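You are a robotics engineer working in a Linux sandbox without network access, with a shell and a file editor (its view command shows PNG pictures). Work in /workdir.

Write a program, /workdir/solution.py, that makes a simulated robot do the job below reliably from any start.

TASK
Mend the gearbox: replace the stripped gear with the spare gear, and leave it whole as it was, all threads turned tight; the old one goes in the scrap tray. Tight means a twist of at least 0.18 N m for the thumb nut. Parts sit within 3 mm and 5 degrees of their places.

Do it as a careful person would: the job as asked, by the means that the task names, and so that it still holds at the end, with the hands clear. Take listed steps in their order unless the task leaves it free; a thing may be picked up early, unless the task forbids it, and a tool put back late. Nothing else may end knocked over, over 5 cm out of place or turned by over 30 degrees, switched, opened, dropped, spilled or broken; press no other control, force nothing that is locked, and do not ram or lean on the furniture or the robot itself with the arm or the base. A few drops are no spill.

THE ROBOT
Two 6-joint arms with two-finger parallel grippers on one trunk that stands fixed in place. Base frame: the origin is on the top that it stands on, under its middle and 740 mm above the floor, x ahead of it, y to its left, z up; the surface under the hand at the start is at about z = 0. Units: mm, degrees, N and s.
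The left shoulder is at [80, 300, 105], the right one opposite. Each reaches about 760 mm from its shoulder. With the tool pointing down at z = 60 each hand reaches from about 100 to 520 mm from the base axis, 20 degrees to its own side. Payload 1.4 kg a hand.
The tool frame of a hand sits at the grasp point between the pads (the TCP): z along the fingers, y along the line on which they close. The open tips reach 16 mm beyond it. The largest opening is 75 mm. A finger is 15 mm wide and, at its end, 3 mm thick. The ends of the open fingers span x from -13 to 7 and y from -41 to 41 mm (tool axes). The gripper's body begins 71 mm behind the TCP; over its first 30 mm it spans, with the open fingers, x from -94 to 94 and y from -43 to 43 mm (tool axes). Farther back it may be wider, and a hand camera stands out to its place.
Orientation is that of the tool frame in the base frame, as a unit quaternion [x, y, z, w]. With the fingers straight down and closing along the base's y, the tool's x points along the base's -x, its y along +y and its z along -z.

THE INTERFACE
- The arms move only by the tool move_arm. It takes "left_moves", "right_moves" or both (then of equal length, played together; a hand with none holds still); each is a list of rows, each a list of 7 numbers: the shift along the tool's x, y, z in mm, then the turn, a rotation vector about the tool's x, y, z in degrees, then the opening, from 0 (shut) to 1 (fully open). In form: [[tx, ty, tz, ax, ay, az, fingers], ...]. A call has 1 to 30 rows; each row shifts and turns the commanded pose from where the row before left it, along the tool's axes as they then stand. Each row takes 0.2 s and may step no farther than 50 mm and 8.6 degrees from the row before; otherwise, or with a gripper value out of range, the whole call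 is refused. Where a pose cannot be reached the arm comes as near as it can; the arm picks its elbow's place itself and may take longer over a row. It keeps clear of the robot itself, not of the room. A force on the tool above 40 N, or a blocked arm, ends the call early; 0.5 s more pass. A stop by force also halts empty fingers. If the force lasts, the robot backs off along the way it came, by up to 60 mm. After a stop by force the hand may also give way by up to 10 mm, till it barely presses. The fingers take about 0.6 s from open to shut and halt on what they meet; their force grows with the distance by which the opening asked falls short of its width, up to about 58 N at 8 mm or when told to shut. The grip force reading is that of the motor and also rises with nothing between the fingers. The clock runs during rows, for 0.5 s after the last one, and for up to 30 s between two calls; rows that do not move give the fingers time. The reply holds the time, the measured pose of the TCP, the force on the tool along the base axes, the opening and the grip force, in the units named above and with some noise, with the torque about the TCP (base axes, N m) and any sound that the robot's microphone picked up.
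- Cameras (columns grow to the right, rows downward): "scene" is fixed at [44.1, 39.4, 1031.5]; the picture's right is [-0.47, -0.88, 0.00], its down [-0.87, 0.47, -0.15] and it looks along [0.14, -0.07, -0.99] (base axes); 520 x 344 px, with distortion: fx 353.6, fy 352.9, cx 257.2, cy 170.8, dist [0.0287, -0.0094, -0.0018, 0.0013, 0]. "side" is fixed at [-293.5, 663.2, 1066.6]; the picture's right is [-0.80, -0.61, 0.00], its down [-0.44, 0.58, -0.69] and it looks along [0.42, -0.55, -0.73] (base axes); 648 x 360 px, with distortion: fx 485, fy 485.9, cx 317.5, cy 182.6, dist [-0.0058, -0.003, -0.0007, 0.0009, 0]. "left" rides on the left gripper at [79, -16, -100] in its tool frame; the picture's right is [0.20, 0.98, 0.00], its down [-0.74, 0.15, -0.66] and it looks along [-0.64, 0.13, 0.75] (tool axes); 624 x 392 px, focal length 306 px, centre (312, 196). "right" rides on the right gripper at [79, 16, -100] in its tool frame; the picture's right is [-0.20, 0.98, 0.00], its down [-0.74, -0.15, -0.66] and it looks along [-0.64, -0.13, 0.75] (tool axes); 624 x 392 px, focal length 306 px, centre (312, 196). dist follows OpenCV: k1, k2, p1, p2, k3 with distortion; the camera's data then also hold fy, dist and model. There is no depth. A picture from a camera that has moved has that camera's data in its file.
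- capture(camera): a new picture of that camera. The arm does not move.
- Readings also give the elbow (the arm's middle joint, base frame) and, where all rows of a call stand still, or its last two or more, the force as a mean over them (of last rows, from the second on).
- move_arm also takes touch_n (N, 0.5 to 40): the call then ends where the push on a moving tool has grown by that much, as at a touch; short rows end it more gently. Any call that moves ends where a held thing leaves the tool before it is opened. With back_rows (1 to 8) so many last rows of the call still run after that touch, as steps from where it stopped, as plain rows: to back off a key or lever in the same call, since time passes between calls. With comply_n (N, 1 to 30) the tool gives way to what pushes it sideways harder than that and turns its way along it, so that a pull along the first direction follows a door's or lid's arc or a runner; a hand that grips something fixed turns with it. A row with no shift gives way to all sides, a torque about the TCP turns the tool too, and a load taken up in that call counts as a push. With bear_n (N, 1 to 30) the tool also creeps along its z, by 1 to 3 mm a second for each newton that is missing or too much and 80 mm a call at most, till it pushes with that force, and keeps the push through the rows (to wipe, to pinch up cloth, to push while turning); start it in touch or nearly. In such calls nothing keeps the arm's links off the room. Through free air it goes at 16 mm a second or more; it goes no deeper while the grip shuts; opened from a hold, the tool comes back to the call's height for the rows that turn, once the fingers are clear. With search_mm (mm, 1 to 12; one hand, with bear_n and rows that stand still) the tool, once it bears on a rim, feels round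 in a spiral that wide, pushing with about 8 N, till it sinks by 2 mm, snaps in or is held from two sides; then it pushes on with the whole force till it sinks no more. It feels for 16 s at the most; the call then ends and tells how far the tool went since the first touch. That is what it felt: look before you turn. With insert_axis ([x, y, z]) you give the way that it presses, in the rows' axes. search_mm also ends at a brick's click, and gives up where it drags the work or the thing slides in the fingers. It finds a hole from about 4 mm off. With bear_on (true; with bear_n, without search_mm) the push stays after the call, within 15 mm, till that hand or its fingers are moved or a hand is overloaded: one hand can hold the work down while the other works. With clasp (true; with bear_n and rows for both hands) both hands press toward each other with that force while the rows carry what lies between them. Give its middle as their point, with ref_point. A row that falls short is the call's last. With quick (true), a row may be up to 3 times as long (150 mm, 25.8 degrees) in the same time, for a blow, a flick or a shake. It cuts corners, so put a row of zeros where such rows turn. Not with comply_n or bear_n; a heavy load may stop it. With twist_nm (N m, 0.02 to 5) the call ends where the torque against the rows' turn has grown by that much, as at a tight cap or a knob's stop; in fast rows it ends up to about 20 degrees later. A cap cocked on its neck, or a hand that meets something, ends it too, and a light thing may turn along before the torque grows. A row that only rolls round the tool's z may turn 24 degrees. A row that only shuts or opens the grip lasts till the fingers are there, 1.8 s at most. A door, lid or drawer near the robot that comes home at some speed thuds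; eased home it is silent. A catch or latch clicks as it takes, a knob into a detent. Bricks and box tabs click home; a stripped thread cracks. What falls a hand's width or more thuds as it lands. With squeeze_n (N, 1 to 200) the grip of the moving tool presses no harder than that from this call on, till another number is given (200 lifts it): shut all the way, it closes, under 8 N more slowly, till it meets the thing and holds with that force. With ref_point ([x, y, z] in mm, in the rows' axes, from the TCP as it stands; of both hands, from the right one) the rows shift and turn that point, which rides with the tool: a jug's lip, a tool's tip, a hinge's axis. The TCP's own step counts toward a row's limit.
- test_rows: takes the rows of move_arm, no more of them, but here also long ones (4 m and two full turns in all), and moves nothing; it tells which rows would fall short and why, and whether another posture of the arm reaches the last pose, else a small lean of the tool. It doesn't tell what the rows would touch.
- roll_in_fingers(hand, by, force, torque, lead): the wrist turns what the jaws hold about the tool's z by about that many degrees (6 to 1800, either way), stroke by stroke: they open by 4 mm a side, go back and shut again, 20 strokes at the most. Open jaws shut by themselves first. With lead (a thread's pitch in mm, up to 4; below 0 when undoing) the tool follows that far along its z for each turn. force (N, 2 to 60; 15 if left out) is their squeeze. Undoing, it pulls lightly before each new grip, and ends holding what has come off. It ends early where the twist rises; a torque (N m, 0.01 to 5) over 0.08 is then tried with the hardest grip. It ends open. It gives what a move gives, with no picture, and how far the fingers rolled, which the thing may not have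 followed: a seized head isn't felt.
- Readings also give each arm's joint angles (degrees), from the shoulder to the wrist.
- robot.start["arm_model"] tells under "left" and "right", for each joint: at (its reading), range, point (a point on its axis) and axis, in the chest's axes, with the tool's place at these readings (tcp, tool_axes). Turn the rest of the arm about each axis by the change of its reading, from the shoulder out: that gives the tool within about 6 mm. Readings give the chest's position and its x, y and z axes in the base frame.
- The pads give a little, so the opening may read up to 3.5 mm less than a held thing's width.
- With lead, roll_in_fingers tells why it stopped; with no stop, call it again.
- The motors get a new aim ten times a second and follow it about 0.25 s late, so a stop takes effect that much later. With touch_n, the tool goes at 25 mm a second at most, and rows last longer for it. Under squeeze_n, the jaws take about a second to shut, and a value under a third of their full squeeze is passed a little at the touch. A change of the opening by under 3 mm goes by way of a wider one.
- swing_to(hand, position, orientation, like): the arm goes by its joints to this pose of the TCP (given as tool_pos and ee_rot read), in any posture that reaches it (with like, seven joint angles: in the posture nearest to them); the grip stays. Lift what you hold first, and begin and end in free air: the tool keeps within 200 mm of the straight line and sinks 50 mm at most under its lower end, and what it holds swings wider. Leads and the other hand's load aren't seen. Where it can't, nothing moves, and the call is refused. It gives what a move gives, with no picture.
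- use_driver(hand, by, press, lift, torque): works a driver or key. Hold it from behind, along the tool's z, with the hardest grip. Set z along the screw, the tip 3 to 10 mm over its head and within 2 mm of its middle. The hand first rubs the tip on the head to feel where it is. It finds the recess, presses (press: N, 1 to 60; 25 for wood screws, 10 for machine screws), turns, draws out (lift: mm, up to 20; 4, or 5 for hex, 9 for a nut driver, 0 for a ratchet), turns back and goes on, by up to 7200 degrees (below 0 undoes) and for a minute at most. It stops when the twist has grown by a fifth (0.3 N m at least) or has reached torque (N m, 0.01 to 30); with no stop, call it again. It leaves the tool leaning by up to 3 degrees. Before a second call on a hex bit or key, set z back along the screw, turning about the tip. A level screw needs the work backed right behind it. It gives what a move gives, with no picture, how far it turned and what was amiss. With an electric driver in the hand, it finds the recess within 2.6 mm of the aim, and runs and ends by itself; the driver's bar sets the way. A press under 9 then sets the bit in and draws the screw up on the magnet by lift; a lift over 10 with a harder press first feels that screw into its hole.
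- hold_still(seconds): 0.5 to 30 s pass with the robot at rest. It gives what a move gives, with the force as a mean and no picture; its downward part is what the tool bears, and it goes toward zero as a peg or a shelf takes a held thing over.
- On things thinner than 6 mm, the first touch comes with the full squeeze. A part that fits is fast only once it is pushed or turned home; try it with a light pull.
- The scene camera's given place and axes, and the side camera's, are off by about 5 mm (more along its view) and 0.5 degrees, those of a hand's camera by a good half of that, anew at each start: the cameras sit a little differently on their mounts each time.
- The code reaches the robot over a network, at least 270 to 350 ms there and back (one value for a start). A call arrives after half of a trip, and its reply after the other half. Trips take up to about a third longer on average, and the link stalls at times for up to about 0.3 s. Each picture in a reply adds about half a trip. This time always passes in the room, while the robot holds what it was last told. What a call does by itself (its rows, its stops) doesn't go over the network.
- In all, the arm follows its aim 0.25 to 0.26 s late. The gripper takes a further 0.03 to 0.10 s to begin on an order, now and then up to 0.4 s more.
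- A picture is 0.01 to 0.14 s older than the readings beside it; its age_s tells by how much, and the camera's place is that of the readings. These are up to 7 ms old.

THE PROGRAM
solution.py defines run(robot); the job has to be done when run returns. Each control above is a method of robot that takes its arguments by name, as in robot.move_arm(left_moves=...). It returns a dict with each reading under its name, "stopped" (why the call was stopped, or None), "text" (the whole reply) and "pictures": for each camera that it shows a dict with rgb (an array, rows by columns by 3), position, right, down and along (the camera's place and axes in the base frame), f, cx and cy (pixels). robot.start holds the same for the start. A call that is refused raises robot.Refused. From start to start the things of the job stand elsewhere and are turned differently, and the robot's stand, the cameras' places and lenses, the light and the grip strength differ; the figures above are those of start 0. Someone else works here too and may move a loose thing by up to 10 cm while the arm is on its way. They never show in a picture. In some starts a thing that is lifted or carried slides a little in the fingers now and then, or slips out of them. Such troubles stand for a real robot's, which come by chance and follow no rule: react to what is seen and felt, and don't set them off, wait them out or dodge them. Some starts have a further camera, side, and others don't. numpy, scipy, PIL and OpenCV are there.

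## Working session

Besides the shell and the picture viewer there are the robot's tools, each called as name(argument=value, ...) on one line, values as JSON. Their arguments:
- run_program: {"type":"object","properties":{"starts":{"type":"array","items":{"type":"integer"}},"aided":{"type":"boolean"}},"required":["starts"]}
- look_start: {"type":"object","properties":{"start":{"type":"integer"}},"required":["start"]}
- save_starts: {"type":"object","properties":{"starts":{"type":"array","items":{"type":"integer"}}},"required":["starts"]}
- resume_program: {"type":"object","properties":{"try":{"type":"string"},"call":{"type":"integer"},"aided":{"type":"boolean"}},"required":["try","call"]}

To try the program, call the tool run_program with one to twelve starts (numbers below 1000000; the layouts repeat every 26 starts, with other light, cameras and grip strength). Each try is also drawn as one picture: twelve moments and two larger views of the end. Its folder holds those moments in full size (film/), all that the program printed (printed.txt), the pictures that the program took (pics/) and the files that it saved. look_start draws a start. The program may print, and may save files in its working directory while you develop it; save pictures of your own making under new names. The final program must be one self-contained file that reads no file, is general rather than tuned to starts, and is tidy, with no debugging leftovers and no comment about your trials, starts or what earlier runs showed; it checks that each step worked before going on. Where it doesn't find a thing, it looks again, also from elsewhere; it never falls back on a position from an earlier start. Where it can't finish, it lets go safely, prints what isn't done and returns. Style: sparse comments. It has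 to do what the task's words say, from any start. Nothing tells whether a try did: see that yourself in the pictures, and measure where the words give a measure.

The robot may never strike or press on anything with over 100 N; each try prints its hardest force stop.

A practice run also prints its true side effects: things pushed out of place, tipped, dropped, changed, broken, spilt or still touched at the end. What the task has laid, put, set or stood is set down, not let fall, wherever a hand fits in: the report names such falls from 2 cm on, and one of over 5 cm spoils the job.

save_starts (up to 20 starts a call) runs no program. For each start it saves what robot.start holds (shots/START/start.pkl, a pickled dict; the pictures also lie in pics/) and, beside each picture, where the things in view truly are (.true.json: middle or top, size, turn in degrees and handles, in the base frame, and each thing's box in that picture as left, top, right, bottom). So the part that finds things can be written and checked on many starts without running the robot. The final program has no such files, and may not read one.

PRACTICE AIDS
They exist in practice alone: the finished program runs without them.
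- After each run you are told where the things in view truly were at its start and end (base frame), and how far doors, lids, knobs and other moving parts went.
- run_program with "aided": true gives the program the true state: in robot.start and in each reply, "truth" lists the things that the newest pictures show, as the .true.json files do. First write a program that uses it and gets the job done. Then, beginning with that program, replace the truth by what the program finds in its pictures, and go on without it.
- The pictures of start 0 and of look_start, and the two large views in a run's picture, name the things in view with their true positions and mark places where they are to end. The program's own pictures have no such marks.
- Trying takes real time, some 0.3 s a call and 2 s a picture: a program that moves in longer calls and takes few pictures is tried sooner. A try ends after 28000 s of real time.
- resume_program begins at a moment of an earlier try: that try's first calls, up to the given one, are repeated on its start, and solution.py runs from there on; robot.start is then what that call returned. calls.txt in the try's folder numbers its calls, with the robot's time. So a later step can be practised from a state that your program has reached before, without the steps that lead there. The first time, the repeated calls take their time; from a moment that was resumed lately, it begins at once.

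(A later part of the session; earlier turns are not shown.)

```bash
cd /workdir; sed -n 1,480p src/d_job.py
```

```text
# ---------------------------------------------------------------- the job

SQUEEZE = 45
STROKE, PITCH = 110, 1


class Thing:
    """From above it is a patch of some colour and size at a height. The fingers take it by a width at a height."""

    def __init__(self, name, model, patch, place=None, width=None, grip=None):
        self.name, self.model, self.patch, self.width, self.grip = name, model, patch, width, grip
        self.x, self.z = place or (0, 0)
        self.solids, self.pose, self.fitted, self.upset, self.failed_grasps = model(), None, False, False, []
        self.points, self.middle = np.vstack([solid.corners for solid in self.solids]), self.solids[0].corners.mean(0)
        self.colours = [{BLUE: 'blue', BRASS: 'brass'}.get(solid.stuff, patch[0]) for solid in self.solids]

    def contains(self, points):
        return any(solid.contains(points) for solid in self.solids)

    def about_middle(self, x):
        return pose(self.middle) @ delta(np.array(x)) @ pose(-self.middle)


class Job:
    def __init__(self, robot):
        self.robot = robot
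        self.hands = [Hand(robot, side) for side in ('left', 'right')]
        self.cameras = [name for name in ('scene', 'side') if name in robot.start['pictures']]
        self.nuts = [Thing('thumb nut', nut_model, ('brass', 10, 28, 26), (x, NUT_SEAT), 25, 19.5) for x in STUDS]
        self.plate = Thing('bearing plate', plate_model, ('blue_and_brass', 3, 168, 31), (GEAR_SHAFT, PLATE_SEAT), 17.5, 20.5)
        self.old = Thing('stripped gear', gear_model, ('brown', 15, 49, 46), (GEAR_SHAFT, DECK), 17, 33.5)
        self.spare = Thing('spare gear', gear_model, ('white', 15, 49, 46), (GEAR_SHAFT, DECK), 17, 33.5)
        self.tray = Thing('scrap tray', tray_model, ('red', 20, 122, 102))
        self.things = [*self.nuts, self.plate, self.old, self.spare, self.tray]
        for part in (*self.nuts, self.plate, self.old):
            part.fitted = True
        self.hand = self.box = None
        self.bare = np.zeros(GRID.shape[:2], np.uint8)

    @property
    def idle(self):
        return self.hands[self.hand is self.hands[0]]

    def stand_back(self):
        self.hand.rest()
        self.idle.rest()

    # ------------------------------------------------------------ seeing

    def home(self, part):
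        return self.box @ pose([part.x, 0, part.z])

    def gearbox(self):
        return frame_model() + [s for part in self.things if part.fitted for s in part.model(part.x, part.z)]

    def loose(self, but=None):
        if self.hand and self.hand.held and not self.hand.held.fitted:
            self.hand.held.pose = self.hand.tool @ self.hand.hold
        return [thing for thing in self.things if not thing.fitted and thing.pose is not None and thing is not but]

    def scene(self, view, but=None):
        things = [(t.solids, t.pose) for t in self.loose(but) if not (t is self.tray and but is self.old)]
        return [(solids, inv(view.place) @ T) for solids, T in things + [(self.gearbox(), self.box)] * bool(but)]

    def overviews(self, pictures=None):
        """The fixed cameras' views; what they show of the bare table is kept."""
        views = []
        for name in self.cameras:
            view = View((pictures or self.robot.capture(camera=name)['pictures'])[name])
            view.table = view.table_tint()
            if name == 'scene':
                self.bare |= cv2.morphologyEx(view.plan('bare', 0), cv2.MORPH_OPEN, np.ones((3, 3), np.uint8))
            views.append(view)
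        return views

    def over_gearbox(self, points, margin):
        return (np.abs((points[..., :2] - self.box[:2, 3]) @ self.box[:2, :2]) < np.array([86, 32]) + margin).all(-1)

    def unknown(self, wary=False):
        """How high things may stand on the cells of the GRID that were not seen to be low: rising steeply, or tall."""
        low = cv2.morphologyEx(self.bare, cv2.MORPH_CLOSE, np.ones((5, 5), np.uint8)) | self.over_gearbox(GRID, 45)
        depth = cv2.distanceTransform(np.pad(1 - low[1:-1, 1:-1], 1, constant_values=1), cv2.DIST_L2, 5) * GRID_STEP
        by_base = np.any([np.abs(norm(GRID - hand.base, axis=2) - 95) < 35 for hand in self.hands], 0)
        return np.float32((depth > 0) * (250 if wary else np.where(by_base, 15, 10 + 2 * depth)))

    def relief(self, but=None, wary=False):
        """For each cell of the GRID, how high things stand there."""
        relief = self.unknown(wary)
        for solids, T in [(self.gearbox(), self.box), *((thing.solids, thing.pose) for thing in self.loose(but))]:
            for X in (apply(T, solid.corners) for solid in solids):
                layer, hull = np.zeros_like(relief), cv2.convexHull(np.int32(cells(X)[::-1]).T)
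                cv2.drawContours(layer, [hull], 0, X[:, 2].max(), 3 if solids is self.tray.solids else cv2.FILLED)
                relief = np.maximum(relief, layer)
        return relief

    def room(self, but=None, wary=True):
        """For each of the LEVELS and each cell, how far it is sideways to the nearest thing."""
        relief = self.relief(but, wary)
        return np.array([cv2.distanceTransform(np.uint8(relief <= max(z - 4, 0)), cv2.DIST_L2, 5) for z in LEVELS]) * GRID_STEP

    def spot_gearbox(self, view, close=False):
        tries = [np.array([x, 0., 0, 0, 0, turn]) for x in (0, -25, 25) for turn in (0, -7, 7)][:9 if close else 1]
        sigma, reach = ([25, 25, 5, 2, 2, 8], 44) if close else ([15, 15, .1, .01, .01, 5], 8)
        for patch in view.patches('blue_and_brass', 55, 186, 80, .6 if close else .25):
            fits = [(view.fit(self.gearbox(), lambda x: inv(view.place) @ T @ delta(x), sigma, reach, tries=tries), T)
                    for T in (patch, patch @ spin(180))]
            match, T = max(fits, key=lambda fit: fit[0].count)
            if match.share > .45 and match.count > 100:
                T = T @ delta(match.x)
                return pose([*T[:2, 3], 0]) @ spin(bearing(T[:2, 0]))
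        return None

    def candidates(self, thing, *views):
        """Where patches in the views suggest that the thing lies, the likeliest places first."""
        found, known = [], [(t.solids, t.pose) for t in self.loose(thing) if t.patch == thing.patch]
        for view in views:
            scene = [(solids, inv(view.place) @ T) for solids, T in [(self.gearbox(), self.box), *known]]
            for T in view.patches(*thing.patch):
                pixel = view.pixels(inv(view.place), raised(T, thing.patch[1])[None, :3, 3])
                new = np.isinf(view.cast(scene, pixel)[0][0]) and all(norm(gap(T, E)[:2]) > 25 for E in found)
                if new and norm(T[:2, 3] - self.hand.base) < (720 if thing is self.tray else 560):
                    found.append(T)
        found.sort(key=lambda T: norm(T[:2, 3] - (self.box if thing.pose is None else thing.pose)[:2, 3]))
        if thing is self.plate:
            return [T @ spin(turn) @ pose([thing.x, 0, 0]) for T in found for turn in (0, 180)]
        return found

    def survey(self):
        views = self.overviews(self.robot.start['pictures'])
        for hand in self.hands:
            hand.rest()
        views = self.overviews() + views
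        self.box = next((T for T in map(self.spot_gearbox, views) if T is not None), None)
        for hand in self.hands:
            if self.box is None:
                hand.check_camera()
                for azimuth in (0, 25, 50):
                    if self.box is None:
                        hand.travel(hand.around(220, -azimuth * hand.outward))
                        self.box = self.spot_gearbox(hand.look(), close=True)
                hand.rest()
        if self.box is None:
            raise Trouble('the gearbox was not found')
        self.hand = min(self.hands, key=lambda hand: norm(hand.base - self.box[:2, 3]))
        self.calibrate()
        views = sorted(views + self.overviews(), key=lambda view: view.place[2, 2])
        for thing in (self.tray, self.spare):
            thing.pose = next(iter(self.candidates(thing, *views)), None)
            if thing.pose is None or thing is self.spare:
                self.find(thing)
            self.bare |= norm(GRID - thing.pose[:2, 3], axis=2) < .75 * thing.patch[2] + 10

    def fit_gearbox(self, view, box, wide):
        T, mount = self.hand.tool, self.hand.mount

        def place(x):
            return inv(T @ delta(x) @ mount) @ box
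        if wide:
            tries = [np.array([0., 0, z, 0, 0, turn]) for z in (0, -8, 8) for turn in (0, -4, 4)]
            return view.fit(self.gearbox(), place, [10, 10, 10, 4, 4, 4], 44, self.scene(view), tries)
        return view.fit(self.gearbox(), place, [3, 3, 3, .6, .6, .6], 10, self.scene(view))

    def sight(self):
        """Take a picture and learn from the gearbox in it where the hand truly is."""
        hand = self.hand
        view = hand.look()
        if hand.sightings:
            match = self.fit_gearbox(view, self.box, False) or self.fit_gearbox(view, self.box, True)
        else:
            both = [(self.fit_gearbox(view, box, True), box) for box in (self.box, self.box @ spin(180))]
            match, self.box = max(both, key=lambda fit: fit[0].count)
        if match:
            hand.learn(hand.tool @ delta(match.x), match.information)
            view.place = hand.tool @ hand.mount
        return view, match

    def calibrate(self):
        hand, seen = self.hand, 0
        hand.check_camera()
        for x, heading in ((0, 0), (50, -80), (-50, 80), (0, 35), (0, -35), (30, 0)):
            hand.travel(hand.upright(apply(self.box, [x, 0, TRAVEL_HEIGHT]), heading))
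            seen += bool(self.sight()[1])
            if seen == 3:
                return
        raise Trouble('the gearbox was not recognised from close by')

    def match(self, thing, T, view, sigma, reach):
        fit = view.fit_gear if thing.model is gear_model else lambda *given: view.fit(thing.solids, *given)
        round_ = thing not in (self.plate, self.tray)
        sigma = [*sigma[:5], .01 if round_ else sigma[5]]
        match = fit(lambda x: inv(view.place) @ T @ delta(x), sigma, reach, self.scene(view, thing))
        if thing is self.tray:
            match.enough = .5
        return match

    def measure(self, thing, view, sigma, reach, places=None, least=0):
        """Correct the thing's pose by the view, starting from the best of these places."""
        fits = [(self.match(thing, T, view, sigma, reach), T) for T in ([thing.pose] if places is None else places)]
        fits = [fit for fit in fits if fit[0].count >= least]
        match, T = max(fits, key=lambda fit: bool(fit[0]) * fit[0].count, default=(Match(None), None))
        if match:
            thing.pose = T @ delta(match.x)
        return match

    def recognise(self, thing, view, guess):
        """Whether the thing lies flat near the guess, or elsewhere in the view; its pose is then measured."""
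        level = pose(apply(guess, thing.middle)) @ spin(bearing(guess[:2, 0])) @ pose(-thing.middle)
        before = thing.pose
        if not self.measure(thing, view, [8, 8, 4, .3, .3, 4], 20, [level, *self.candidates(thing, view)[:4]], 28):
            return False
        if self.inverted(thing, view):
            thing.pose = before if thing is self.plate else thing.pose @ thing.about_middle([0, 0, 0, 180, 0, 0])
            return thing is not self.plate
        thing.upset = False
        return True

    def inverted(self, thing, view):
        """Whether the plate is blue in its bushes' place, a nut's collar shows as a ring, or a gear's pinion as teeth."""
        top = thing.points[:, 2].max()
        if thing is self.plate:
            return view.weigh([view.evidence('blue', [])] * 3, thing.solids[1:], inv(view.place) @ thing.pose) > 50
        if thing.model is nut_model:
            return np.abs(np.diff(view.rings(thing.pose, np.arange(5.5, 10), top), axis=0)).mean() > .037
        return thing.model is gear_model and norm(np.fft.rfft(view.rings(thing.pose, (10, 11), top).mean(0))[13:16]) > 2.5

    def layers(self, part, view):
        allowed = view.clear_of(self.unknown() > 15)
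        evidence = {colour: view.evidence(colour, self.scene(view, part), allowed) for colour in set(part.colours)}
        return [evidence[colour] for colour in part.colours] + [2 * view.darkness()]

    def strays(self, part, *views):
        """Places, on the gearbox or on what was bare table, where the views show the part's colours and nothing known."""
        places, (length, width) = [], part.patch[2:]
        for view in views:
            pixels = view.pixels(inv(view.place), np.dstack([GRID, np.full(GRID.shape[:2], 12)]))
            plan = np.uint8(sample(np.max(self.layers(part, view)[:-1], 0), pixels) > .5)
            count, labels = cv2.connectedComponents(cv2.morphologyEx(plan, cv2.MORPH_OPEN, disc(6)))
            for blob in (GRID[labels == label] for label in range(1, count)):
                point = blob.mean(0)
                sized = 4 * width < len(blob) * GRID_STEP ** 2 < 4 * length * width and np.ptp(blob, axis=0).max() < 2.5 * length
                if sized and all(norm(point - T[:2, 3]) > 30 for T in places):
                    places.append(pose([*point, 0]))
        return sorted(places, key=lambda T: norm(T[:2, 3] - (self.box if part.pose is None else part.pose)[:2, 3]))

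    def make_out(self, part, point):
        """Find a part that lies anyhow from its silhouettes in three views."""
        hand, views = self.hand, []
        for heading in (-80, 0, 80):
            self.hover(point, heading)
            views.append(hand.look())
        layers = [self.layers(part, view) for view in views]
        X = np.mgrid[-72:73:4, -72:73:4, 6:110:6].reshape(3, -1).T + [*point, 0]
        votes = sum(sample(cv2.blur(np.max(own[:-1], 0), (part.patch[3],) * 2), view.pixels(inv(view.place), X))
                    for view, own in zip(views, layers))

        def score(T):
            return np.mean([view.weigh(own, part.solids, inv(view.place) @ T) for view, own in zip(views, layers)])
        tilts, moves = (0, 45, 90, 135, 180), np.diag([1, 1, 1, 4, 4, 0])[:5]
        if part is self.plate:
            tilts, moves = (0, 120, 180, -120), np.diag([3, 1, 1, 4, 1, 1])
        fits = [(0, pose(X[votes.argmax()], rot([0, 0, yaw]) @ rot([tilt, 0, 0])) @ pose(-part.middle))
                for tilt in tilts for yaw in range(0, 360, 30)]
        for step, keep in ((4, 24), (2, 10), (2, 8), (1, 4), (.5, 1)):
            steps = [part.about_middle(step * move) for move in moves]
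            flipped = [(0, fits[0][1] @ part.about_middle([0, 0, 0, *turn])) for turn in 180 * np.eye(3)]
            fits = sorted((climb(score, T, steps) for _, T in fits + flipped), key=lambda fit: -fit[0])[:keep]
        area, T = fits[0]
        swollen = T @ pose(part.middle) @ np.diag([1.4, 1.4, 1.4, 1]) @ pose(-part.middle)
        spills = part is not self.plate and score(swollen) > .33 * area
        if area < 200 or spills or self.relief(part)[cells(apply(T, part.middle))] > 105:
            return False
        part.pose = T
        for view in views * (part is self.plate):
            self.measure(part, view, [3, 3, 3, 5, 3, 3], 10)
        part.pose = raised(part.pose, max(0, -apply(part.pose, part.points)[:, 2].min()))
        return True

    def track(self, part, view):
        """Correct the part's place by its edges or, across the line of sight, by its silhouette."""
        if part is self.plate and self.measure(part, view, [3, 3, 3, 3, 1.5, 2], 14):
            return True
        layers, eye = self.layers(part, view), apply(inv(part.pose), view.place[:3, 3])
        across, before = np.linalg.svd([eye - part.middle])[2][1:], part.pose
        for step in (6, 3, 1.5, .7):
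            area, part.pose = climb(lambda T: view.weigh(layers, part.solids, inv(view.place) @ T), part.pose,
                                    [pose(step * way) for way in across])
        return area > 80 and norm(gap(before, part.pose)) < 16

    def guesses(self, thing, thorough):
        """Where to look for a thing, the likeliest places first."""
        hand = self.hand
        if thing.pose is not None:
            yield thing.pose
        for stand_aside in (self.stand_back, lambda: hand.travel(hand.upright(apply(self.box, [0, 0, TRAVEL_HEIGHT]), 0))):
            stand_aside()
            views = self.overviews()
            yield from self.candidates(thing, *views)[:4]
            if thorough and thing is not self.tray:
                yield from (T for T in self.strays(thing, *views)[:3] if norm(T[:2, 3] - hand.base) < 560)
        room = self.room(thing)[0]
        for azimuth, radius in product(range(-60, 121, 30), (170, 300)):
            point = hand.around(radius, -azimuth * hand.outward)[:2, 3]
            if thorough and room[cells(point)] > 25 and norm(point) > 160:
                yield pose([*point, 0])

    def hover(self, point, heading):
        """Bring the hand over the point, or as far toward it as nothing tall is in the way."""
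        hand, room, points = self.hand, self.room(self.hand.held, wary=False), hand_points(75)
        radius, azimuth = np.clip(norm(point - hand.base) - 15, REST_RADIUS, 480), hand.azimuth(point)
        blocked = [r - 10 for r in np.arange(260, radius, 10) if not self.fits(room, hand.around(r, azimuth, heading), points)]
        self.idle.make_way(point)
        with suppress(OutOfReach):
            hand.travel(hand.around(min([radius, *blocked]), azimuth, heading), opening=0 if hand.held else 1)

    def search(self, thing, thorough):
        """Look for a thing that lies flat or, if thorough, anyhow. Returns whether it stands as it should, or None."""
        hand, tried = self.hand, []
        for guess, turn in zip(self.guesses(thing, thorough), cycle((0, 0, 40, -40))):
            point, heading = guess[:2, 3], 0
            if norm(point - hand.base) < 380:
                heading = np.clip(turn + (0 if thing is self.tray else self.roomiest(point, thing)[0]), -100, 100)
            self.hover(point, heading)
            view = hand.look()
            if self.recognise(thing, view, guess):
                return slant(thing.pose) < 90
            strays = self.strays(thing, view) if thorough and thing is not self.tray else []
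            for point in (T[:2, 3] for T in strays[:2]):
                if norm(point - hand.base) < 540 and sum(norm(point - other) < 30 for other in tried) < 2:
                    tried.append(point)
                    if self.make_out(thing, point):
                        flat = abs(thing.pose[2, 2]) > .85 and self.recognise(thing, hand.look(), thing.pose)
                        return flat and slant(thing.pose) < 90
        return None

    def find(self, thing):
        """Bring the hand over a loose thing and measure its pose. Returns whether it was seen to stand as it should."""
        for thorough in sorted({thing.upset, True}):
            upright = self.search(thing, thorough)
            if upright is not None:
                return upright
        raise OutOfReach(f'the {thing.name} was not found')

    def check_hold(self, view):
        """Measure how the part sits in the fingers."""
        hand, part = self.hand, self.hand.held
        part.pose = hand.tool @ hand.hold
        match = self.measure(part, view, [2, 2, 2, 1.5, 1.5, 3], 10) or self.measure(part, view, [5, 5, 5, 8, 8, 8], 26)
        if match:
            hand.hold = inv(hand.tool) @ part.pose
        return match

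    def on_pin(self, part):
        """Look whether the part is on its pins; its pose is then measured."""
        hand, last = self.hand, part.pose
        part.fitted, part.pose = False, self.home(part)
        for turn in (0, 30):
            hand.travel(hand.upright(apply(self.box, [.8 * part.x, 0, 135]), self.crosswise + turn), opening=1)
            view, seen = self.sight()
            places = [raised(self.home(part), height) for height in (0, 5)]
            if seen and self.measure(part, view, [.5, .5, 3, 1, 1, .5], 6, places):
                if norm(gap(self.home(part), part.pose)[:2]) < 2.5:
                    part.fitted = True
                    return True
        part.pose = last
        return False

    def seated(self, part):
        return part.pose[2, 3] < part.z + 1.5

    def leave_seated(self, part):
        self.let_go()
        self.hand.move(raised(self.hand.tool, 30), step=10)
        return self.on_pin(part) and self.seated(part)

    # ------------------------------------------------------------ taking and leaving

    def yaw(self, T):
        return bearing(T[:2, 0]) - self.hand.azimuth(T[:3, 3])

    @property
    def crosswise(self):
        """The heading at which the camera looks across the gearbox."""
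        return wrap(self.yaw(self.box) + 90, 180)

    def plate_heading(self, T):
        """The heading at which the plate at T has to be taken for the hand to be crosswise when it is fitted."""
        return wrap(self.crosswise + self.yaw(T) - self.yaw(self.box))

    def misgrip(self):
        """How far the hand would be turned from crosswise, and tilted, were the held part in its place."""
        T = self.over_place(STUD_TOP, self.crosswise)
        return wrap(self.hand.heading(T) - self.crosswise), slant(T @ DOWN)

    def clearances(self, room, T, points):
        X = apply(T, points)
        return room[(np.clip(np.searchsorted(LEVELS, X[:, 2], 'right') - 1, 0, None), *cells(X))]

    def fits(self, room, T, points, margin=2):
        """Whether these points of the tool are clear at T; those far from the fingertips need more room."""
        return (self.clearances(room, T, points) > margin + np.clip(-points[:, 2] / 10, 0, 8)).all()

    @staticmethod
    def off_table(T, points, least):
        return (apply(T, points)[:, 2] > np.clip(-points[:, 2] / 6, least, 12)).all()

    def crowding(self, room, T, points):
        """From 0, where these points of the tool have room to spare at T, to more than 1, where they meet something."""
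        near = np.clip(1 - self.clearances(room, T, points) / 25, 0, 1) ** 2
        wrist = apply(T, [0, 0, -140])[:2]
        return near.max() + near.mean() + max(0, 1 - norm(wrist) / 130)

    def roomiest(self, point, but):
        """Headings, by how well the hand, low over this point, keeps clear of what stands about."""
        room, points = self.room(but), hand_points(40)
        return sorted(range(-105, 106, 15), key=lambda heading: abs(heading) / 2000
                      + self.crowding(room, self.hand.upright(np.r_[point, 20], heading), points))

    def laying(self, part, hold, width):
        """The tilt nearest to upright at which the part can be set down, and the tool's way for it in the frame of its place.

        A long part is stood on its far end and swung down; it turns between the pads."""
        tool, points = inv(hold), hand_points(width + 15)
        lean, axis = slant(tool @ DOWN), np.cross(tool[:3, 2], [0, 0, -1])
        axis /= norm(axis) + 1e-9

        def tipped(tilt):
            R = rot(axis * tilt)
            foot = part.points[(part.points @ R[2]).argmin()]
            return pose([*foot[:2], 0] - R @ foot, R) @ tool
        tilt = next((t for t in np.arange(max(0, lean - 80), lean, 3) if self.off_table(tipped(t), points, -1)), lean)
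        way = [tipped(tilt)]
        if apply(way[0], PAD)[2] > 60:
            for share in np.linspace(.1, 1, 10):
                R = rot(axis * (tilt + share ** 2 * (lean - tilt - 15))) @ tool[:3, :3]
                way.append(pose(apply(tipped(tilt + share * (3 - tilt)), PAD), R) @ pose(-PAD))
        return tilt, way

    def free_spot(self):
        """A place for the held part with room round it, on a short way to its seat."""
        hand, part = self.hand, self.hand.held
        tilt, way = self.laying(part, hand.hold, hand.span)
        room, home, tool = self.room(part), apply(self.home(part), part.points[::4]), way[-1]
        points = apply(inv(tool), np.vstack([part.points, *(apply(E, hand_points(hand.span + 15)) for E in way[::10])]))

        def cost(T):
            shift = apply(T, part.points[::4]) - home if part is self.plate else (T - self.home(part))[:3, 3]
            over = self.over_gearbox(home + np.linspace(0, 1, 16)[:, None, None] * shift, 12).any(1).mean()
            outward = circle(1, hand.azimuth(T[:3, 3]))[0] @ (T @ way[0])[:2, 2]
            posture = abs(hand.heading(T @ tool)) / 5
            if tilt > 20:
                posture = 400 * abs(outward) + 8 * max(0, 90 - room[0][cells(T[:3, 3])])
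            if part is self.plate and not tilt:
                posture += 4 * max(0, abs(self.plate_heading(T)) - 80)
            return norm(shift[..., :2], axis=-1).max() * (1 + 3 * over) + 600 * self.crowding(room, T @ tool, points) + posture

        spots = GRID[::8, ::8].reshape(-1, 2)
        spots = spots[(np.abs(norm(spots - hand.base, axis=1) - 275) < 95) & (room[0][cells(spots)] > 30)]
        spots = spots[norm(spots - self.tray.pose[:2, 3], axis=1) > 110]
        spots = spots[np.argsort(norm(spots - self.home(part)[:2, 3], axis=1))[:250]]
        options = [pose([*spot, 0]) @ spin(hand.azimuth(spot) + heading + 90 - bearing(tool[:2, 1]))
                   for spot in spots for heading in range(-90, 91, 18)]
        options = (T for T in sorted(options, key=cost)[::2]
                   if self.crowding(room, T @ tool, points) < .7 and all(hand.attains(T @ E) for E in way[::5]))
        for T in islice(options, 20):
            if all(hand.reaches(T @ E) for E in way[::10]):
                return T
        raise Trouble(f'there is no room on the table for the {part.name}')

    def grasp_pose(self, part, T, heading, lean=0):
        hand = self.hand
        if part is hand.held:
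            yaw = bearing((hand.upright(T[:3, 3], heading) @ hand.hold)[:2, 0])
            return pose(T[:3, 3]) @ spin(yaw) @ inv(hand.hold)
        return hand.upright(T[:3, 3] + [0, 0, part.grip - 9], heading) @ pose(R=rot([0, lean, 0])) @ pose([-1.5, 0, -9])

    def carry(self, T):
        """Take the held part to T: low over the table and by the shortest way across the gearbox, in case it slips."""
        hand = self.hand
```

```bash
cd /workdir; sed -n 480,980p src/d_job.py
```

```text
        hand = self.hand
        relief = np.clip(cv2.dilate(self.relief(hand.held), disc(28)), TRAY_RIM, 105)
        part = apply(hand.hold, hand.held.points)
        points = np.vstack([part, hand_points(hand.width)])

        def skim(E):
            X = apply(E, points)
            return raised(E, (relief[cells(X)] + 10 - X[:, 2]).max())

        def risk(way):
            falls = [E[2, 3] + 300 * self.over_gearbox(apply(E, part), 8).any() for E in way]
            unreachable = not all(REST_RADIUS < norm(E[:2, 3] - hand.base) and abs(hand.heading(E)) < 112 for E in way[1:-1])
            return sum(fall * norm(gap(A, B)) for fall, A, B in zip(falls, way, way[1:])) + 1e6 * unreachable

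        ways = [hand.route(hand.tool, T)]
        for end, other, order in ((hand.tool, T, 1), (T, hand.tool, -1)):
            if self.over_gearbox(end[:3, 3], 12):
                for direction in circle(8, bearing(self.box[:2, 0])):
                    leg = [pose([*(distance * direction), 0]) @ end for distance in range(0, 130, 20)]
                    leg = leg[:1 + sum(skim(E)[2, 3] > skim(leg[-1])[2, 3] + 5 for E in leg)]
                    ways.append((leg[:-1] + hand.route(leg[-1], other))[::order])
        way = min(([skim(E) for E in way] for way in ways), key=risk)
        way = [skim(hand.stance(skim(E))[0]) for E in swivel(hand.tool, way[0]) + way + swivel(T, way[-1])[::-1]]
        heights = maximum_filter1d([E[2, 3] for E in way], 3)
        hand.follow([*(raised(E, height - E[2, 3]) for E, height in zip(way, heights)), T], step=25)

    def height(self):
        return (self.hand.tool @ self.hand.hold)[2, 3]

    def close_on(self, part, width=None, wider=3.5):
        hand, width = self.hand, width or part.width
        hand.grip(0, squeeze_n=SQUEEZE)
        if not -min(3.5, width / 2) < hand.width + 1 - width < wider:
            hand.grip(width + 15)
            raise Trouble(f'no grip on the {part.name}')
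        hand.held, hand.hold, hand.span = part, inv(hand.tool) @ part.pose, max(width, hand.width)
        part.upset, part.failed_grasps = True, []

    def let_go(self):
        hand = self.hand
        part, hand.held = hand.held, None
        part.pose = hand.tool @ hand.hold
        hand.grip(hand.span + 15)

    def lower(self, T, limit):
        """Go down from T till the held part stands on something, but no more than limit."""
        hand, top = self.hand, T[2, 3]
        while hand.tool[2, 3] > top - limit:
            before = hand.tool[2, 3]
            hand.move(raised(T, before - top - 7), step=2.5)
            if hand.tool[2, 3] > before - 1.5:
                hand.move(raised(T, hand.tool[2, 3] - top - 2))
                return
        raise Trouble(f'there is nothing under the {hand.held.name} to set it on')

    def park(self):
        hand, part = self.hand, self.hand.held
        for _ in range(3):
            place = self.free_spot()
            tilt, way = self.laying(part, hand.hold, hand.span)
            self.carry(raised(place @ way[0], 34))
            if not tilt and self.check_hold(hand.look()):
                way = self.laying(part, hand.hold, hand.span)[1]
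            if way[1:]:
                hand.move(*[raised(place @ E, 14) for E in way], step=12, turn=5)
                hand.hold = inv(way[-1])
            self.lower(raised(place @ way[-1], 14), 45)
            if hand.tool[2, 3] < way[-1][2, 3] + 10 + slant(way[-1] @ DOWN) / 8:
                self.let_go()
                back = hand.tool @ pose([0, 0, -20])
                hand.go_toward(back, raised(back, 15))
                if not tilt:
                    self.recognise(part, hand.look(), part.pose)
                return
            self.bare[norm(GRID - place[:2, 3], axis=2) < 40] = 0
        raise Trouble(f'the {part.name} could not be set down')

    def approach(self, part):
        """The best heading and lean at which the arm gets to a part that stands upright, or None."""
        hand, headings = self.hand, self.roomiest(part.pose[:2, 3], part)
        room, points = self.room(part, wary=False), hand_points(part.width + 15)
        if part is self.plate:
            usual = self.plate_heading(part.pose)
            headings += [heading for heading in wrap(usual + np.array([0, 180])) if abs(heading) < 105]
            headings.sort(key=lambda heading: abs(wrap(heading - usual, 180)) + abs(wrap(heading - usual)) / 6)
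        for lean, heading in product((0, 15, -15, 30, -30), headings):
            T = self.grasp_pose(part, part.pose, heading, lean)
            with suppress(OutOfReach):
                if self.clearances(room, hand.stance(T)[0], points).min() > 3 and hand.reaches(T):
                    return heading, lean
        return None

    def take_up(self, part, way):
        hand, T = self.hand, self.grasp_pose(part, part.pose, *way)
        part.failed_grasps.append(T)
        hand.travel(raised(T, 50), opening=(part.width + 15) / 75)
        for height, tolerance in ((20, 1), (0, .6), (0, .6)):
            view = hand.look()
            if not any(self.measure(part, view, [4, 4, 3, tilt, tilt, 3], 14) for tilt in (.3, 6)):
                raise Trouble(f'the {part.name} is no longer where it was seen')
            T = self.grasp_pose(part, part.pose, *way)
            hand.settle(raised(T, height), tolerance)
        self.close_on(part)
        hand.move(raised(T, 25), step=8)
        self.check_hold(hand.look())

    def any_grasp(self, part):
        """For a part that lies anyhow: the tool's pose in its frame, the hold that results, and the width; or None."""
        hand, room, options = self.hand, self.room(part, wary=False), []
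        grasps = [grasp for solid in part.solids for grasp in solid.grasps()]
        for (jaws, width), roll, skew, lift in product(grasps, range(0, 360, 10), (0, -20, 20), (0, 3, 6)):
            square, wide = raised(part.pose @ jaws @ pose(R=rot([0, roll, 0])), lift), hand_points(width + 15)
            T = square @ pose(R=rot([skew, 0, 0])) @ pose(-PAD)
            if slant(T @ DOWN) > 55 or not self.off_table(T, wide, 1):
                continue
            tool, hold = inv(part.pose) @ T, pose(PAD) @ inv(square) @ part.pose
            fingers = np.vstack([apply(tool, wide), apply(inv(hold), hand_points(width + 5))])
            fingers = fingers[norm(fingers - jaws[:3, 3], axis=1) < 50]
            pads = [apply(tool, [PAD + [0, k * (width / 2 - 1.5), z] for z in range(-10, 5, 2)]) for k in (1, -1)]
            if self.fits(room, T, wide) and all(map(part.contains, pads)) and not part.contains(fingers):
                cost = max(10, self.laying(part, hold, width)[0]) + lift ** 2 + abs(skew) + slant(T @ DOWN) / 8 - width / 2
                cost += 250 * self.crowding(room, T, wide) ** 3 + 50 * max(0, -T[2, 0])
                cost += 30 * sum(norm(gap(T, failed)[3:]) < 40 for failed in part.failed_grasps)
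                options.append((cost, tool, hold, width))
        options = (option[1:] for option in sorted(options, key=lambda option: option[0])
                   if all(hand.attains(raised(part.pose @ option[1], height)) for height in (0, 60)))
        return next((grasp for grasp in islice(options, 25) if hand.reaches(part.pose @ grasp[0])), None)

    def any_shove(self, part):
        """The tool's way for pushing a part out of a corner, and the opening; spread fingers keep the part between them."""
        hand, room, options = self.hand, self.room(part, wary=False), []
        X, middle = apply(part.pose, part.points), apply(part.pose, part.middle)
        leans = [np.eye(3)] + [rot([*(lean * axis), 0]) for lean in (20, 35) for axis in circle(8, bearing(self.box[:2, 0]))]
        directions = circle(24, bearing((part.pose if part is self.plate else self.box)[:2, 0]))
        for (x, y), aside, height in product(directions, (0, -7, 7), (7, 10)):
            ahead, tip = np.array([x, y, 0]), np.r_[middle[:2] + [-y * aside, x * aside], height]
            freedom = [self.clearances(room, pose(distance * ahead), X).clip(0, 30).mean() for distance in (0, 25, 50, 70)]
            in_line = X[(np.abs(np.cross(X - tip, ahead)[:, 2]) < 6) & (X[:, 2] > height)]
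            gain = np.mean(freedom[1:]) - freedom[0]
            if gain < 1 or not len(in_line):
                continue
            tip += ahead * (((in_line - tip) @ ahead).min() - 14)
            stances = [(turn, 0) for turn in range(0, 360, 30)] + [(turn, .4 * part.patch[3]) for turn in (0, 180) if not aside]
            for lean, (turn, spread) in product(leans, stances):
                R, points = lean @ (spin(bearing(ahead) + turn) @ DOWN)[:3, :3], hand_points(spread)
                way = [pose(tip + distance * ahead, R) @ pose([0, 0, -14]) for distance in range(0, 81, 20)]
                clear = abs(hand.heading(way[0])) < 112 and all(self.fits(room, T, points, .5) for T in way)
                if clear and not part.contains(apply(inv(part.pose) @ way[0], points)):
                    cost = 250 * max(self.crowding(room, T, points) for T in way) ** 3 + slant(way[0] @ DOWN) / 4
                    options.append((cost + abs(aside) + height - 3 * gain + 60 * (not spread), way, spread))
        options = (option[1:] for option in sorted(options, key=lambda option: option[0]) if all(map(hand.attains, option[1])))
        for way, spread in islice(options, 15):
            if all(map(hand.reaches, way[::4])):
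                return way, spread
        raise OutOfReach(f'the {part.name} lies where the fingers do not get at it')

    def shove(self, part):
        hand, (way, spread) = self.hand, self.any_shove(part)
        hand.travel(raised(way[0], 115), opening=spread / 75)
        hand.move(raised(way[0], 25))
        self.sight()
        hand.settle(raised(way[0], 12), 2, 4)
        hand.move(*way, step=5, touch_n=24)
        hand.go_toward(nudged(hand.tool, np.r_[gap(way[1], way[0])[:3] / 2, 0, 0, 0]), raised(hand.tool, 40))
        part.pose, part.upset = nudged(part.pose, gap(way[1], way[-1])), True

    def rescue(self, part):
        """Take a part that has fallen over or into a tight place, and set it down in the open, nearer to upright."""
        hand, back, grasp = self.hand, pose([0, 0, -22]), self.any_grasp(part)
        if grasp is None:
            return self.shove(part)
        tool, hold, width = grasp
        part.failed_grasps.append(part.pose @ tool)
        height = next((z for z in (110, 85, 60) if hand.attains(raised(part.pose @ tool @ back, z))), 35)
        hand.travel(raised(part.pose @ tool @ back, height), opening=(width + 15) / 75)
        hand.move(raised(part.pose @ tool @ back, 10))
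        for _ in range(2):
            hand.settle(part.pose @ tool @ back, 1.5, 4)
            if not self.track(part, hand.look()):
                raise Trouble(f'the {part.name} is no longer where it was seen')
        if hand.settle(part.pose @ tool @ pose([0, 0, -11]), 1.5, 3) < 5:
            hand.settle(raised(part.pose @ tool, -1.5), 1.2, 3)
        self.close_on(part, width, wider=12)
        hand.hold = hand.hold @ tool @ hold
        hand.move(raised(hand.tool, 25), step=8)
        self.park()

    def set_right(self, part):
        """See that a loose part stands on the table where the fingers get at it. Returns the approach."""
        for _ in range(7):
            way = self.find(part) and part.pose[2, 3] < 20 and len(part.failed_grasps) % 3 < 2 and self.approach(part)
            if way:
                return way
            self.rescue(part)
        raise Trouble(f'the {part.name} could not be set upright')

    def fetch(self, part):
        """Take up a loose part; if the grip is of no use for fitting it, set it down elsewhere and take it anew."""
        for _ in range(3):
            self.take_up(part, self.set_right(part))
            turn, tilt = self.misgrip()
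            if part is self.old or abs(turn) < 35 and tilt < 8:
                return
            self.park()
        raise Trouble(f'there is no good grip on the {part.name}')

    def take_out(self, part):
        hand = self.hand
        T = self.grasp_pose(part, part.pose, self.crosswise)
        hand.travel(raised(T, 22), opening=(part.width + 13) / 75)
        self.sight()
        hand.settle(raised(T, 12), 1)
        hand.settle(T, .6)
        self.sight()
        hand.settle(T, .6)
        self.close_on(part)
        lift = STUD_TOP + 10 - part.pose[2, 3]
        hand.move(*[raised(T, height) for height in np.linspace(0, lift, int(lift / 4))[1:]], step=3)
        if self.height() < STUD_TOP + 1:
            hand.move(T, step=3)
            raise Trouble(f'the {part.name} sticks')
        part.fitted = False
        self.check_hold(self.sight()[0])

    def pick(self, part):
        if not part.fitted:
            self.fetch(part)
        elif part in self.nuts:
            self.unscrew(part)
        else:
            self.take_out(part)

    # ------------------------------------------------------------ the thumb nuts

    def stroke(self, nut, first, last, press=0, **options):
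        """Swing the hand round the nut from one heading to another; a nut that is held follows its thread."""
        hand = self.hand
        lead = PITCH / 360 if hand.held else 0
        way = [self.grasp_pose(nut, raised(nut.pose, lead * (heading - first) - press), heading)
               for heading in np.linspace(first, last, int(abs(last - first) / 17) + 2)[1:]]
        stopped = hand.move(*way, turn=20, quick=True, **options)
        reached = hand.heading(hand.tool) if stopped else last
        nut.pose = raised(nut.pose, max(lead * (reached - first), NUT_SEAT - nut.pose[2, 3]))
        return reached, stopped

    def grip_nut(self, nut, heading):
        hand = self.hand
        hand.travel(raised(self.grasp_pose(nut, nut.pose, heading), 20), opening=(nut.width + 16) / 75)
        self.sight()
        hand.settle(raised(self.grasp_pose(nut, nut.pose, heading), 12), 2.5)
        self.close_round(nut, heading)

    def close_round(self, nut, heading):
        if self.hand.settle(self.grasp_pose(nut, nut.pose, heading), 1.2) > 3.5:
            raise Trouble('the fingers do not get round the thumb nut')
        self.close_on(nut)

    def regrip(self, nut, first, last):
        hand = self.hand
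        hand.held = None
        hand.move(self.grasp_pose(nut, nut.pose, first))
        hand.grip(nut.width + 16)
        self.stroke(nut, first, last, press=-1)
        self.close_round(nut, last)

    def pull_off(self, nut, heading):
        for pull, rise in ((11, 4.5), (18, 9)):
            self.hand.move(self.grasp_pose(nut, raised(nut.pose, pull), heading), step=6)
            if self.height() < nut.pose[2, 3] + rise:
                return False
        nut.fitted = False
        return True

    def unscrew(self, nut):
        """At the end of its thread the nut stops turning and has to be pulled off."""
        self.grip_nut(nut, -STROKE)
        for _ in range(16):
            near_end = nut.pose[2, 3] > NUT_SEAT + 3
            heading, _ = self.stroke(nut, -STROKE, STROKE, **(dict(twist_nm=.2) if near_end else {}))
            if near_end and self.pull_off(nut, heading):
                return
            self.regrip(nut, heading, -STROKE)
        raise Trouble('a thumb nut does not come off')

    def tighten(self, nut, start):
        """Turn on in small steps with the full grip. The twist that is read includes the wrist's friction."""
        hand, twists = self.hand, np.zeros(0)
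        hand.grip(0, squeeze_n=200)
        for heading in np.arange(start - 3, max(start - 52, -STROKE - 5), -3):
            hand.move(self.grasp_pose(nut, nut.pose, heading))
            twists = np.r_[twists, hand.reading('wrist_torque')[2]]
            if twists[-1] > .7 or (twists > .3).sum() > 6 and (twists > .45).sum() > 1:
                return True
        return False

    def screw(self, nut, heading):
        hand = self.hand
        for _ in range(16):
            press = 2 if nut.pose[2, 3] > NUT_SEAT + 4 else 0
            heading, stopped = self.stroke(nut, heading, -STROKE, press, twist_nm=.25)
            if stopped and self.tighten(nut, heading):
                hand.move(self.grasp_pose(nut, nut.pose, hand.heading(hand.tool)))
                return
            self.regrip(nut, hand.heading(hand.tool), STROKE)
            heading = STROKE
        raise Trouble('a thumb nut does not get tight')

    # ------------------------------------------------------------ fitting

    def over_place(self, height, heading, offset=(0, 0)):
        part = self.hand.held
        goal = self.box @ pose([part.x + offset[0], offset[1], height])
        return goal @ inv(self.hand.hold) if part is self.plate else self.grasp_pose(part, goal, heading)

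    def thread_on(self, top, depth, heading):
        """Bring the held part down till its pins, whose tops are at this height, are that deep in its holes."""
        hand, part = self.hand, self.hand.held
        holes = [[x - part.x, 0, 0] for x in STUDS] if part is self.plate else [[0, 0, 0]]
        self.carry(self.over_place(top + 12, heading))
        for offset in [(0, 0), (0, 0), *(1.3 * circle(5))]:
            for clear in (12, 8):
                self.check_hold(self.sight()[0])
                hand.settle(self.over_place(top + clear, heading, offset), .8, 4, points=apply(hand.hold, holes))
            if not self.check_hold(self.sight()[0]):
                raise Trouble(f'the {part.name} was not recognised in the fingers')
            for _ in range(14):
                height = self.height()
                if height < top - depth:
                    part.pose, part.fitted = raised(self.home(part), height - part.z), True
                    return
                off = hand.miss(self.over_place(height, heading, offset), apply(hand.hold, holes))
                step = .6 if height > top and height - top < 3 * off else 2.2
                hand.correct(self.over_place(height - min(step, 7 - hand.strain()), heading, offset), step=2)
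            hand.move(self.over_place(top + 12, heading), step=4)
        raise Trouble(f'the {part.name} does not go onto its pins')

    def push(self, heading):
        """Lower the held part toward its seat till it gets there or meets something."""
        seat = self.hand.held.z
        while True:
            before = self.height()
            self.hand.move(self.over_place(max(before - 8, seat - 5), heading), step=2.5)
            if self.height() < seat + 1 or self.height() > before - 1.5:
                return self.height() < seat + 1.5

    def mesh(self, heading):
        """Twist the gear to and fro under a light push till it has sunk into the teeth on both sides."""
        turn, first_mesh, on_teeth = 0, 0, DECK + 7.2
        for following in (5, 10, 15, 8, 0, -5, -10, -15, -22, -12, 0, 12, 22, 10, 0):
            if self.push(heading + turn):
                break
            on_teeth = max(on_teeth, self.height() - 2.5)
            if self.height() > on_teeth:
                first_mesh = following
            turn = following
            self.hand.move(self.over_place(self.height() - 6, heading + turn), turn=1.5)
        self.hand.move(self.over_place(DECK - 3, heading + first_mesh), turn=2)

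    # ------------------------------------------------------------ the steps

    def remove(self, part):
        if part.fitted:
            self.pick(part)
            self.park()
        else:
            self.set_right(part)

    def over_tray(self, height):
        """The pose at which the held part is this high over the tray's middle."""
        hand, middle = self.hand, self.tray.pose[:3, 3]
        T = hand.stance(hand.upright(middle + [0, 0, hand.held.grip + height], 0))[0]
        T[:2, 3] += middle[:2] - apply(T @ hand.hold, [0, 0, 13])[:2]
        return T

    def in_tray(self):
        plan = self.hand.look().plan('brown', 18)
        inside = (np.abs(apply(inv(self.tray.pose), np.dstack([GRID, plan]))[..., :2]) < [60, 50]).all(2)
        return (plan & inside).sum() * GRID_STEP ** 2 > 500

    def scrap(self, gear):
        self.find(self.tray)
        if gear.fitted or not self.in_tray():
            self.pick(gear)
            self.lay_in_tray()
        self.hand.draw_in()
        self.idle.rest()

    def lay_in_tray(self):
        hand = self.hand
        for _ in range(3):
            self.idle.make_way(self.tray.pose[:2, 3])
            self.carry(self.over_tray(45))
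            if self.measure(self.tray, hand.look(), [6, 6, 4, .3, .3, 4], 20):
                break
            self.find(self.tray)
        else:
            raise Trouble('the scrap tray is no longer where it was seen')
        T = self.over_tray(24)
        hand.move(raised(T, 21), T)
        self.lower(T, 40)
        if self.height() > self.tray.pose[2, 3] + 22:
            hand.move(raised(T, 40))
            raise Trouble('the stripped gear does not go down into the tray')
        self.let_go()
        hand.move(raised(hand.tool, 60))
        if not self.in_tray():
            raise Trouble('the stripped gear is not in the tray')

    def install(self, part):
        hand, heading = self.hand, self.crosswise
        if part.fitted and self.seated(part):
            return
        self.pick(part)
        if part is self.plate:
            self.thread_on(STUD_TOP, 3, heading)
            self.push(heading)
        else:
            self.thread_on(SHAFT_TOP, 4, heading)
            self.mesh(heading)
        if not self.leave_seated(part):
            raise Trouble(f'the {part.name} is not down on its seat')

    def fasten(self, nut):
        if nut.fitted:
            heading = STROKE
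            self.grip_nut(nut, heading)
        else:
            heading = self.crosswise
            self.fetch(nut)
            self.thread_on(STUD_TOP, 1.5, heading)
        self.screw(nut, heading)
        if not self.leave_seated(nut):
            if nut.fitted:
                self.unscrew(nut)
            raise Trouble('a thumb nut got tight above its seat')

    def recover(self, part):
        """Get the hand empty and clear, and find out whether the part is on the gearbox."""
        hand = self.hand
        if hand.held and hand.held.fitted:
            self.let_go()
        if hand.held:
            self.park()
        else:
            hand.grip(part.width + 15)
            with suppress(OutOfReach):
                hand.go_toward(raised(hand.tool, 25))
            self.on_pin(part)

    def attempt(self, step, part, tries=12):
        hemmed_in = False
        for count in range(tries):
            try:
                if count:
                    self.recover(part)
                if hemmed_in:
                    self.stand_back()
                    self.overviews()
                return step(part)
            except Trouble as trouble:
                hemmed_in = isinstance(trouble, OutOfReach)
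                print(f'{trouble}; {"trying again" if count < tries - 1 else "giving up"}')
        raise Trouble(f'the {part.name} could not be handled')

    def mend(self):
        steps = [(self.remove, nut, 'take off a thumb nut') for nut in self.nuts]
        steps += [(self.remove, self.plate, 'lift off the bearing plate'), (self.scrap, self.old, 'scrap the stripped gear'),
                  (self.install, self.spare, 'fit the spare gear'), (self.install, self.plate, 'put the bearing plate back')]
        steps += [(self.fasten, nut, 'tighten a thumb nut') for nut in self.nuts[::-1]]
        try:
            self.survey()
            for part in self.things:
                if part.fitted:
                    part.pose = self.home(part)
            while steps:
                self.attempt(*steps[0][:2])
                steps.pop(0)
        except Trouble as trouble:
            print(f'Stopped: {trouble}. Not done: {", ".join(step[2] for step in steps)}.')
        if self.hand:
            self.withdraw()

    def withdraw(self):
        hand = self.hand
        with suppress(Trouble):
            if hand.held:
                self.recover(hand.held)
        with suppress(Trouble):
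            if hand.held:
                self.lower(hand.tool, 160)
        try:
            if hand.held:
                self.let_go()
            hand.rest()
        except Trouble as trouble:
            print(f'The hand could not be withdrawn: {trouble}.')


def run(robot):
    Job(robot).mend()
```

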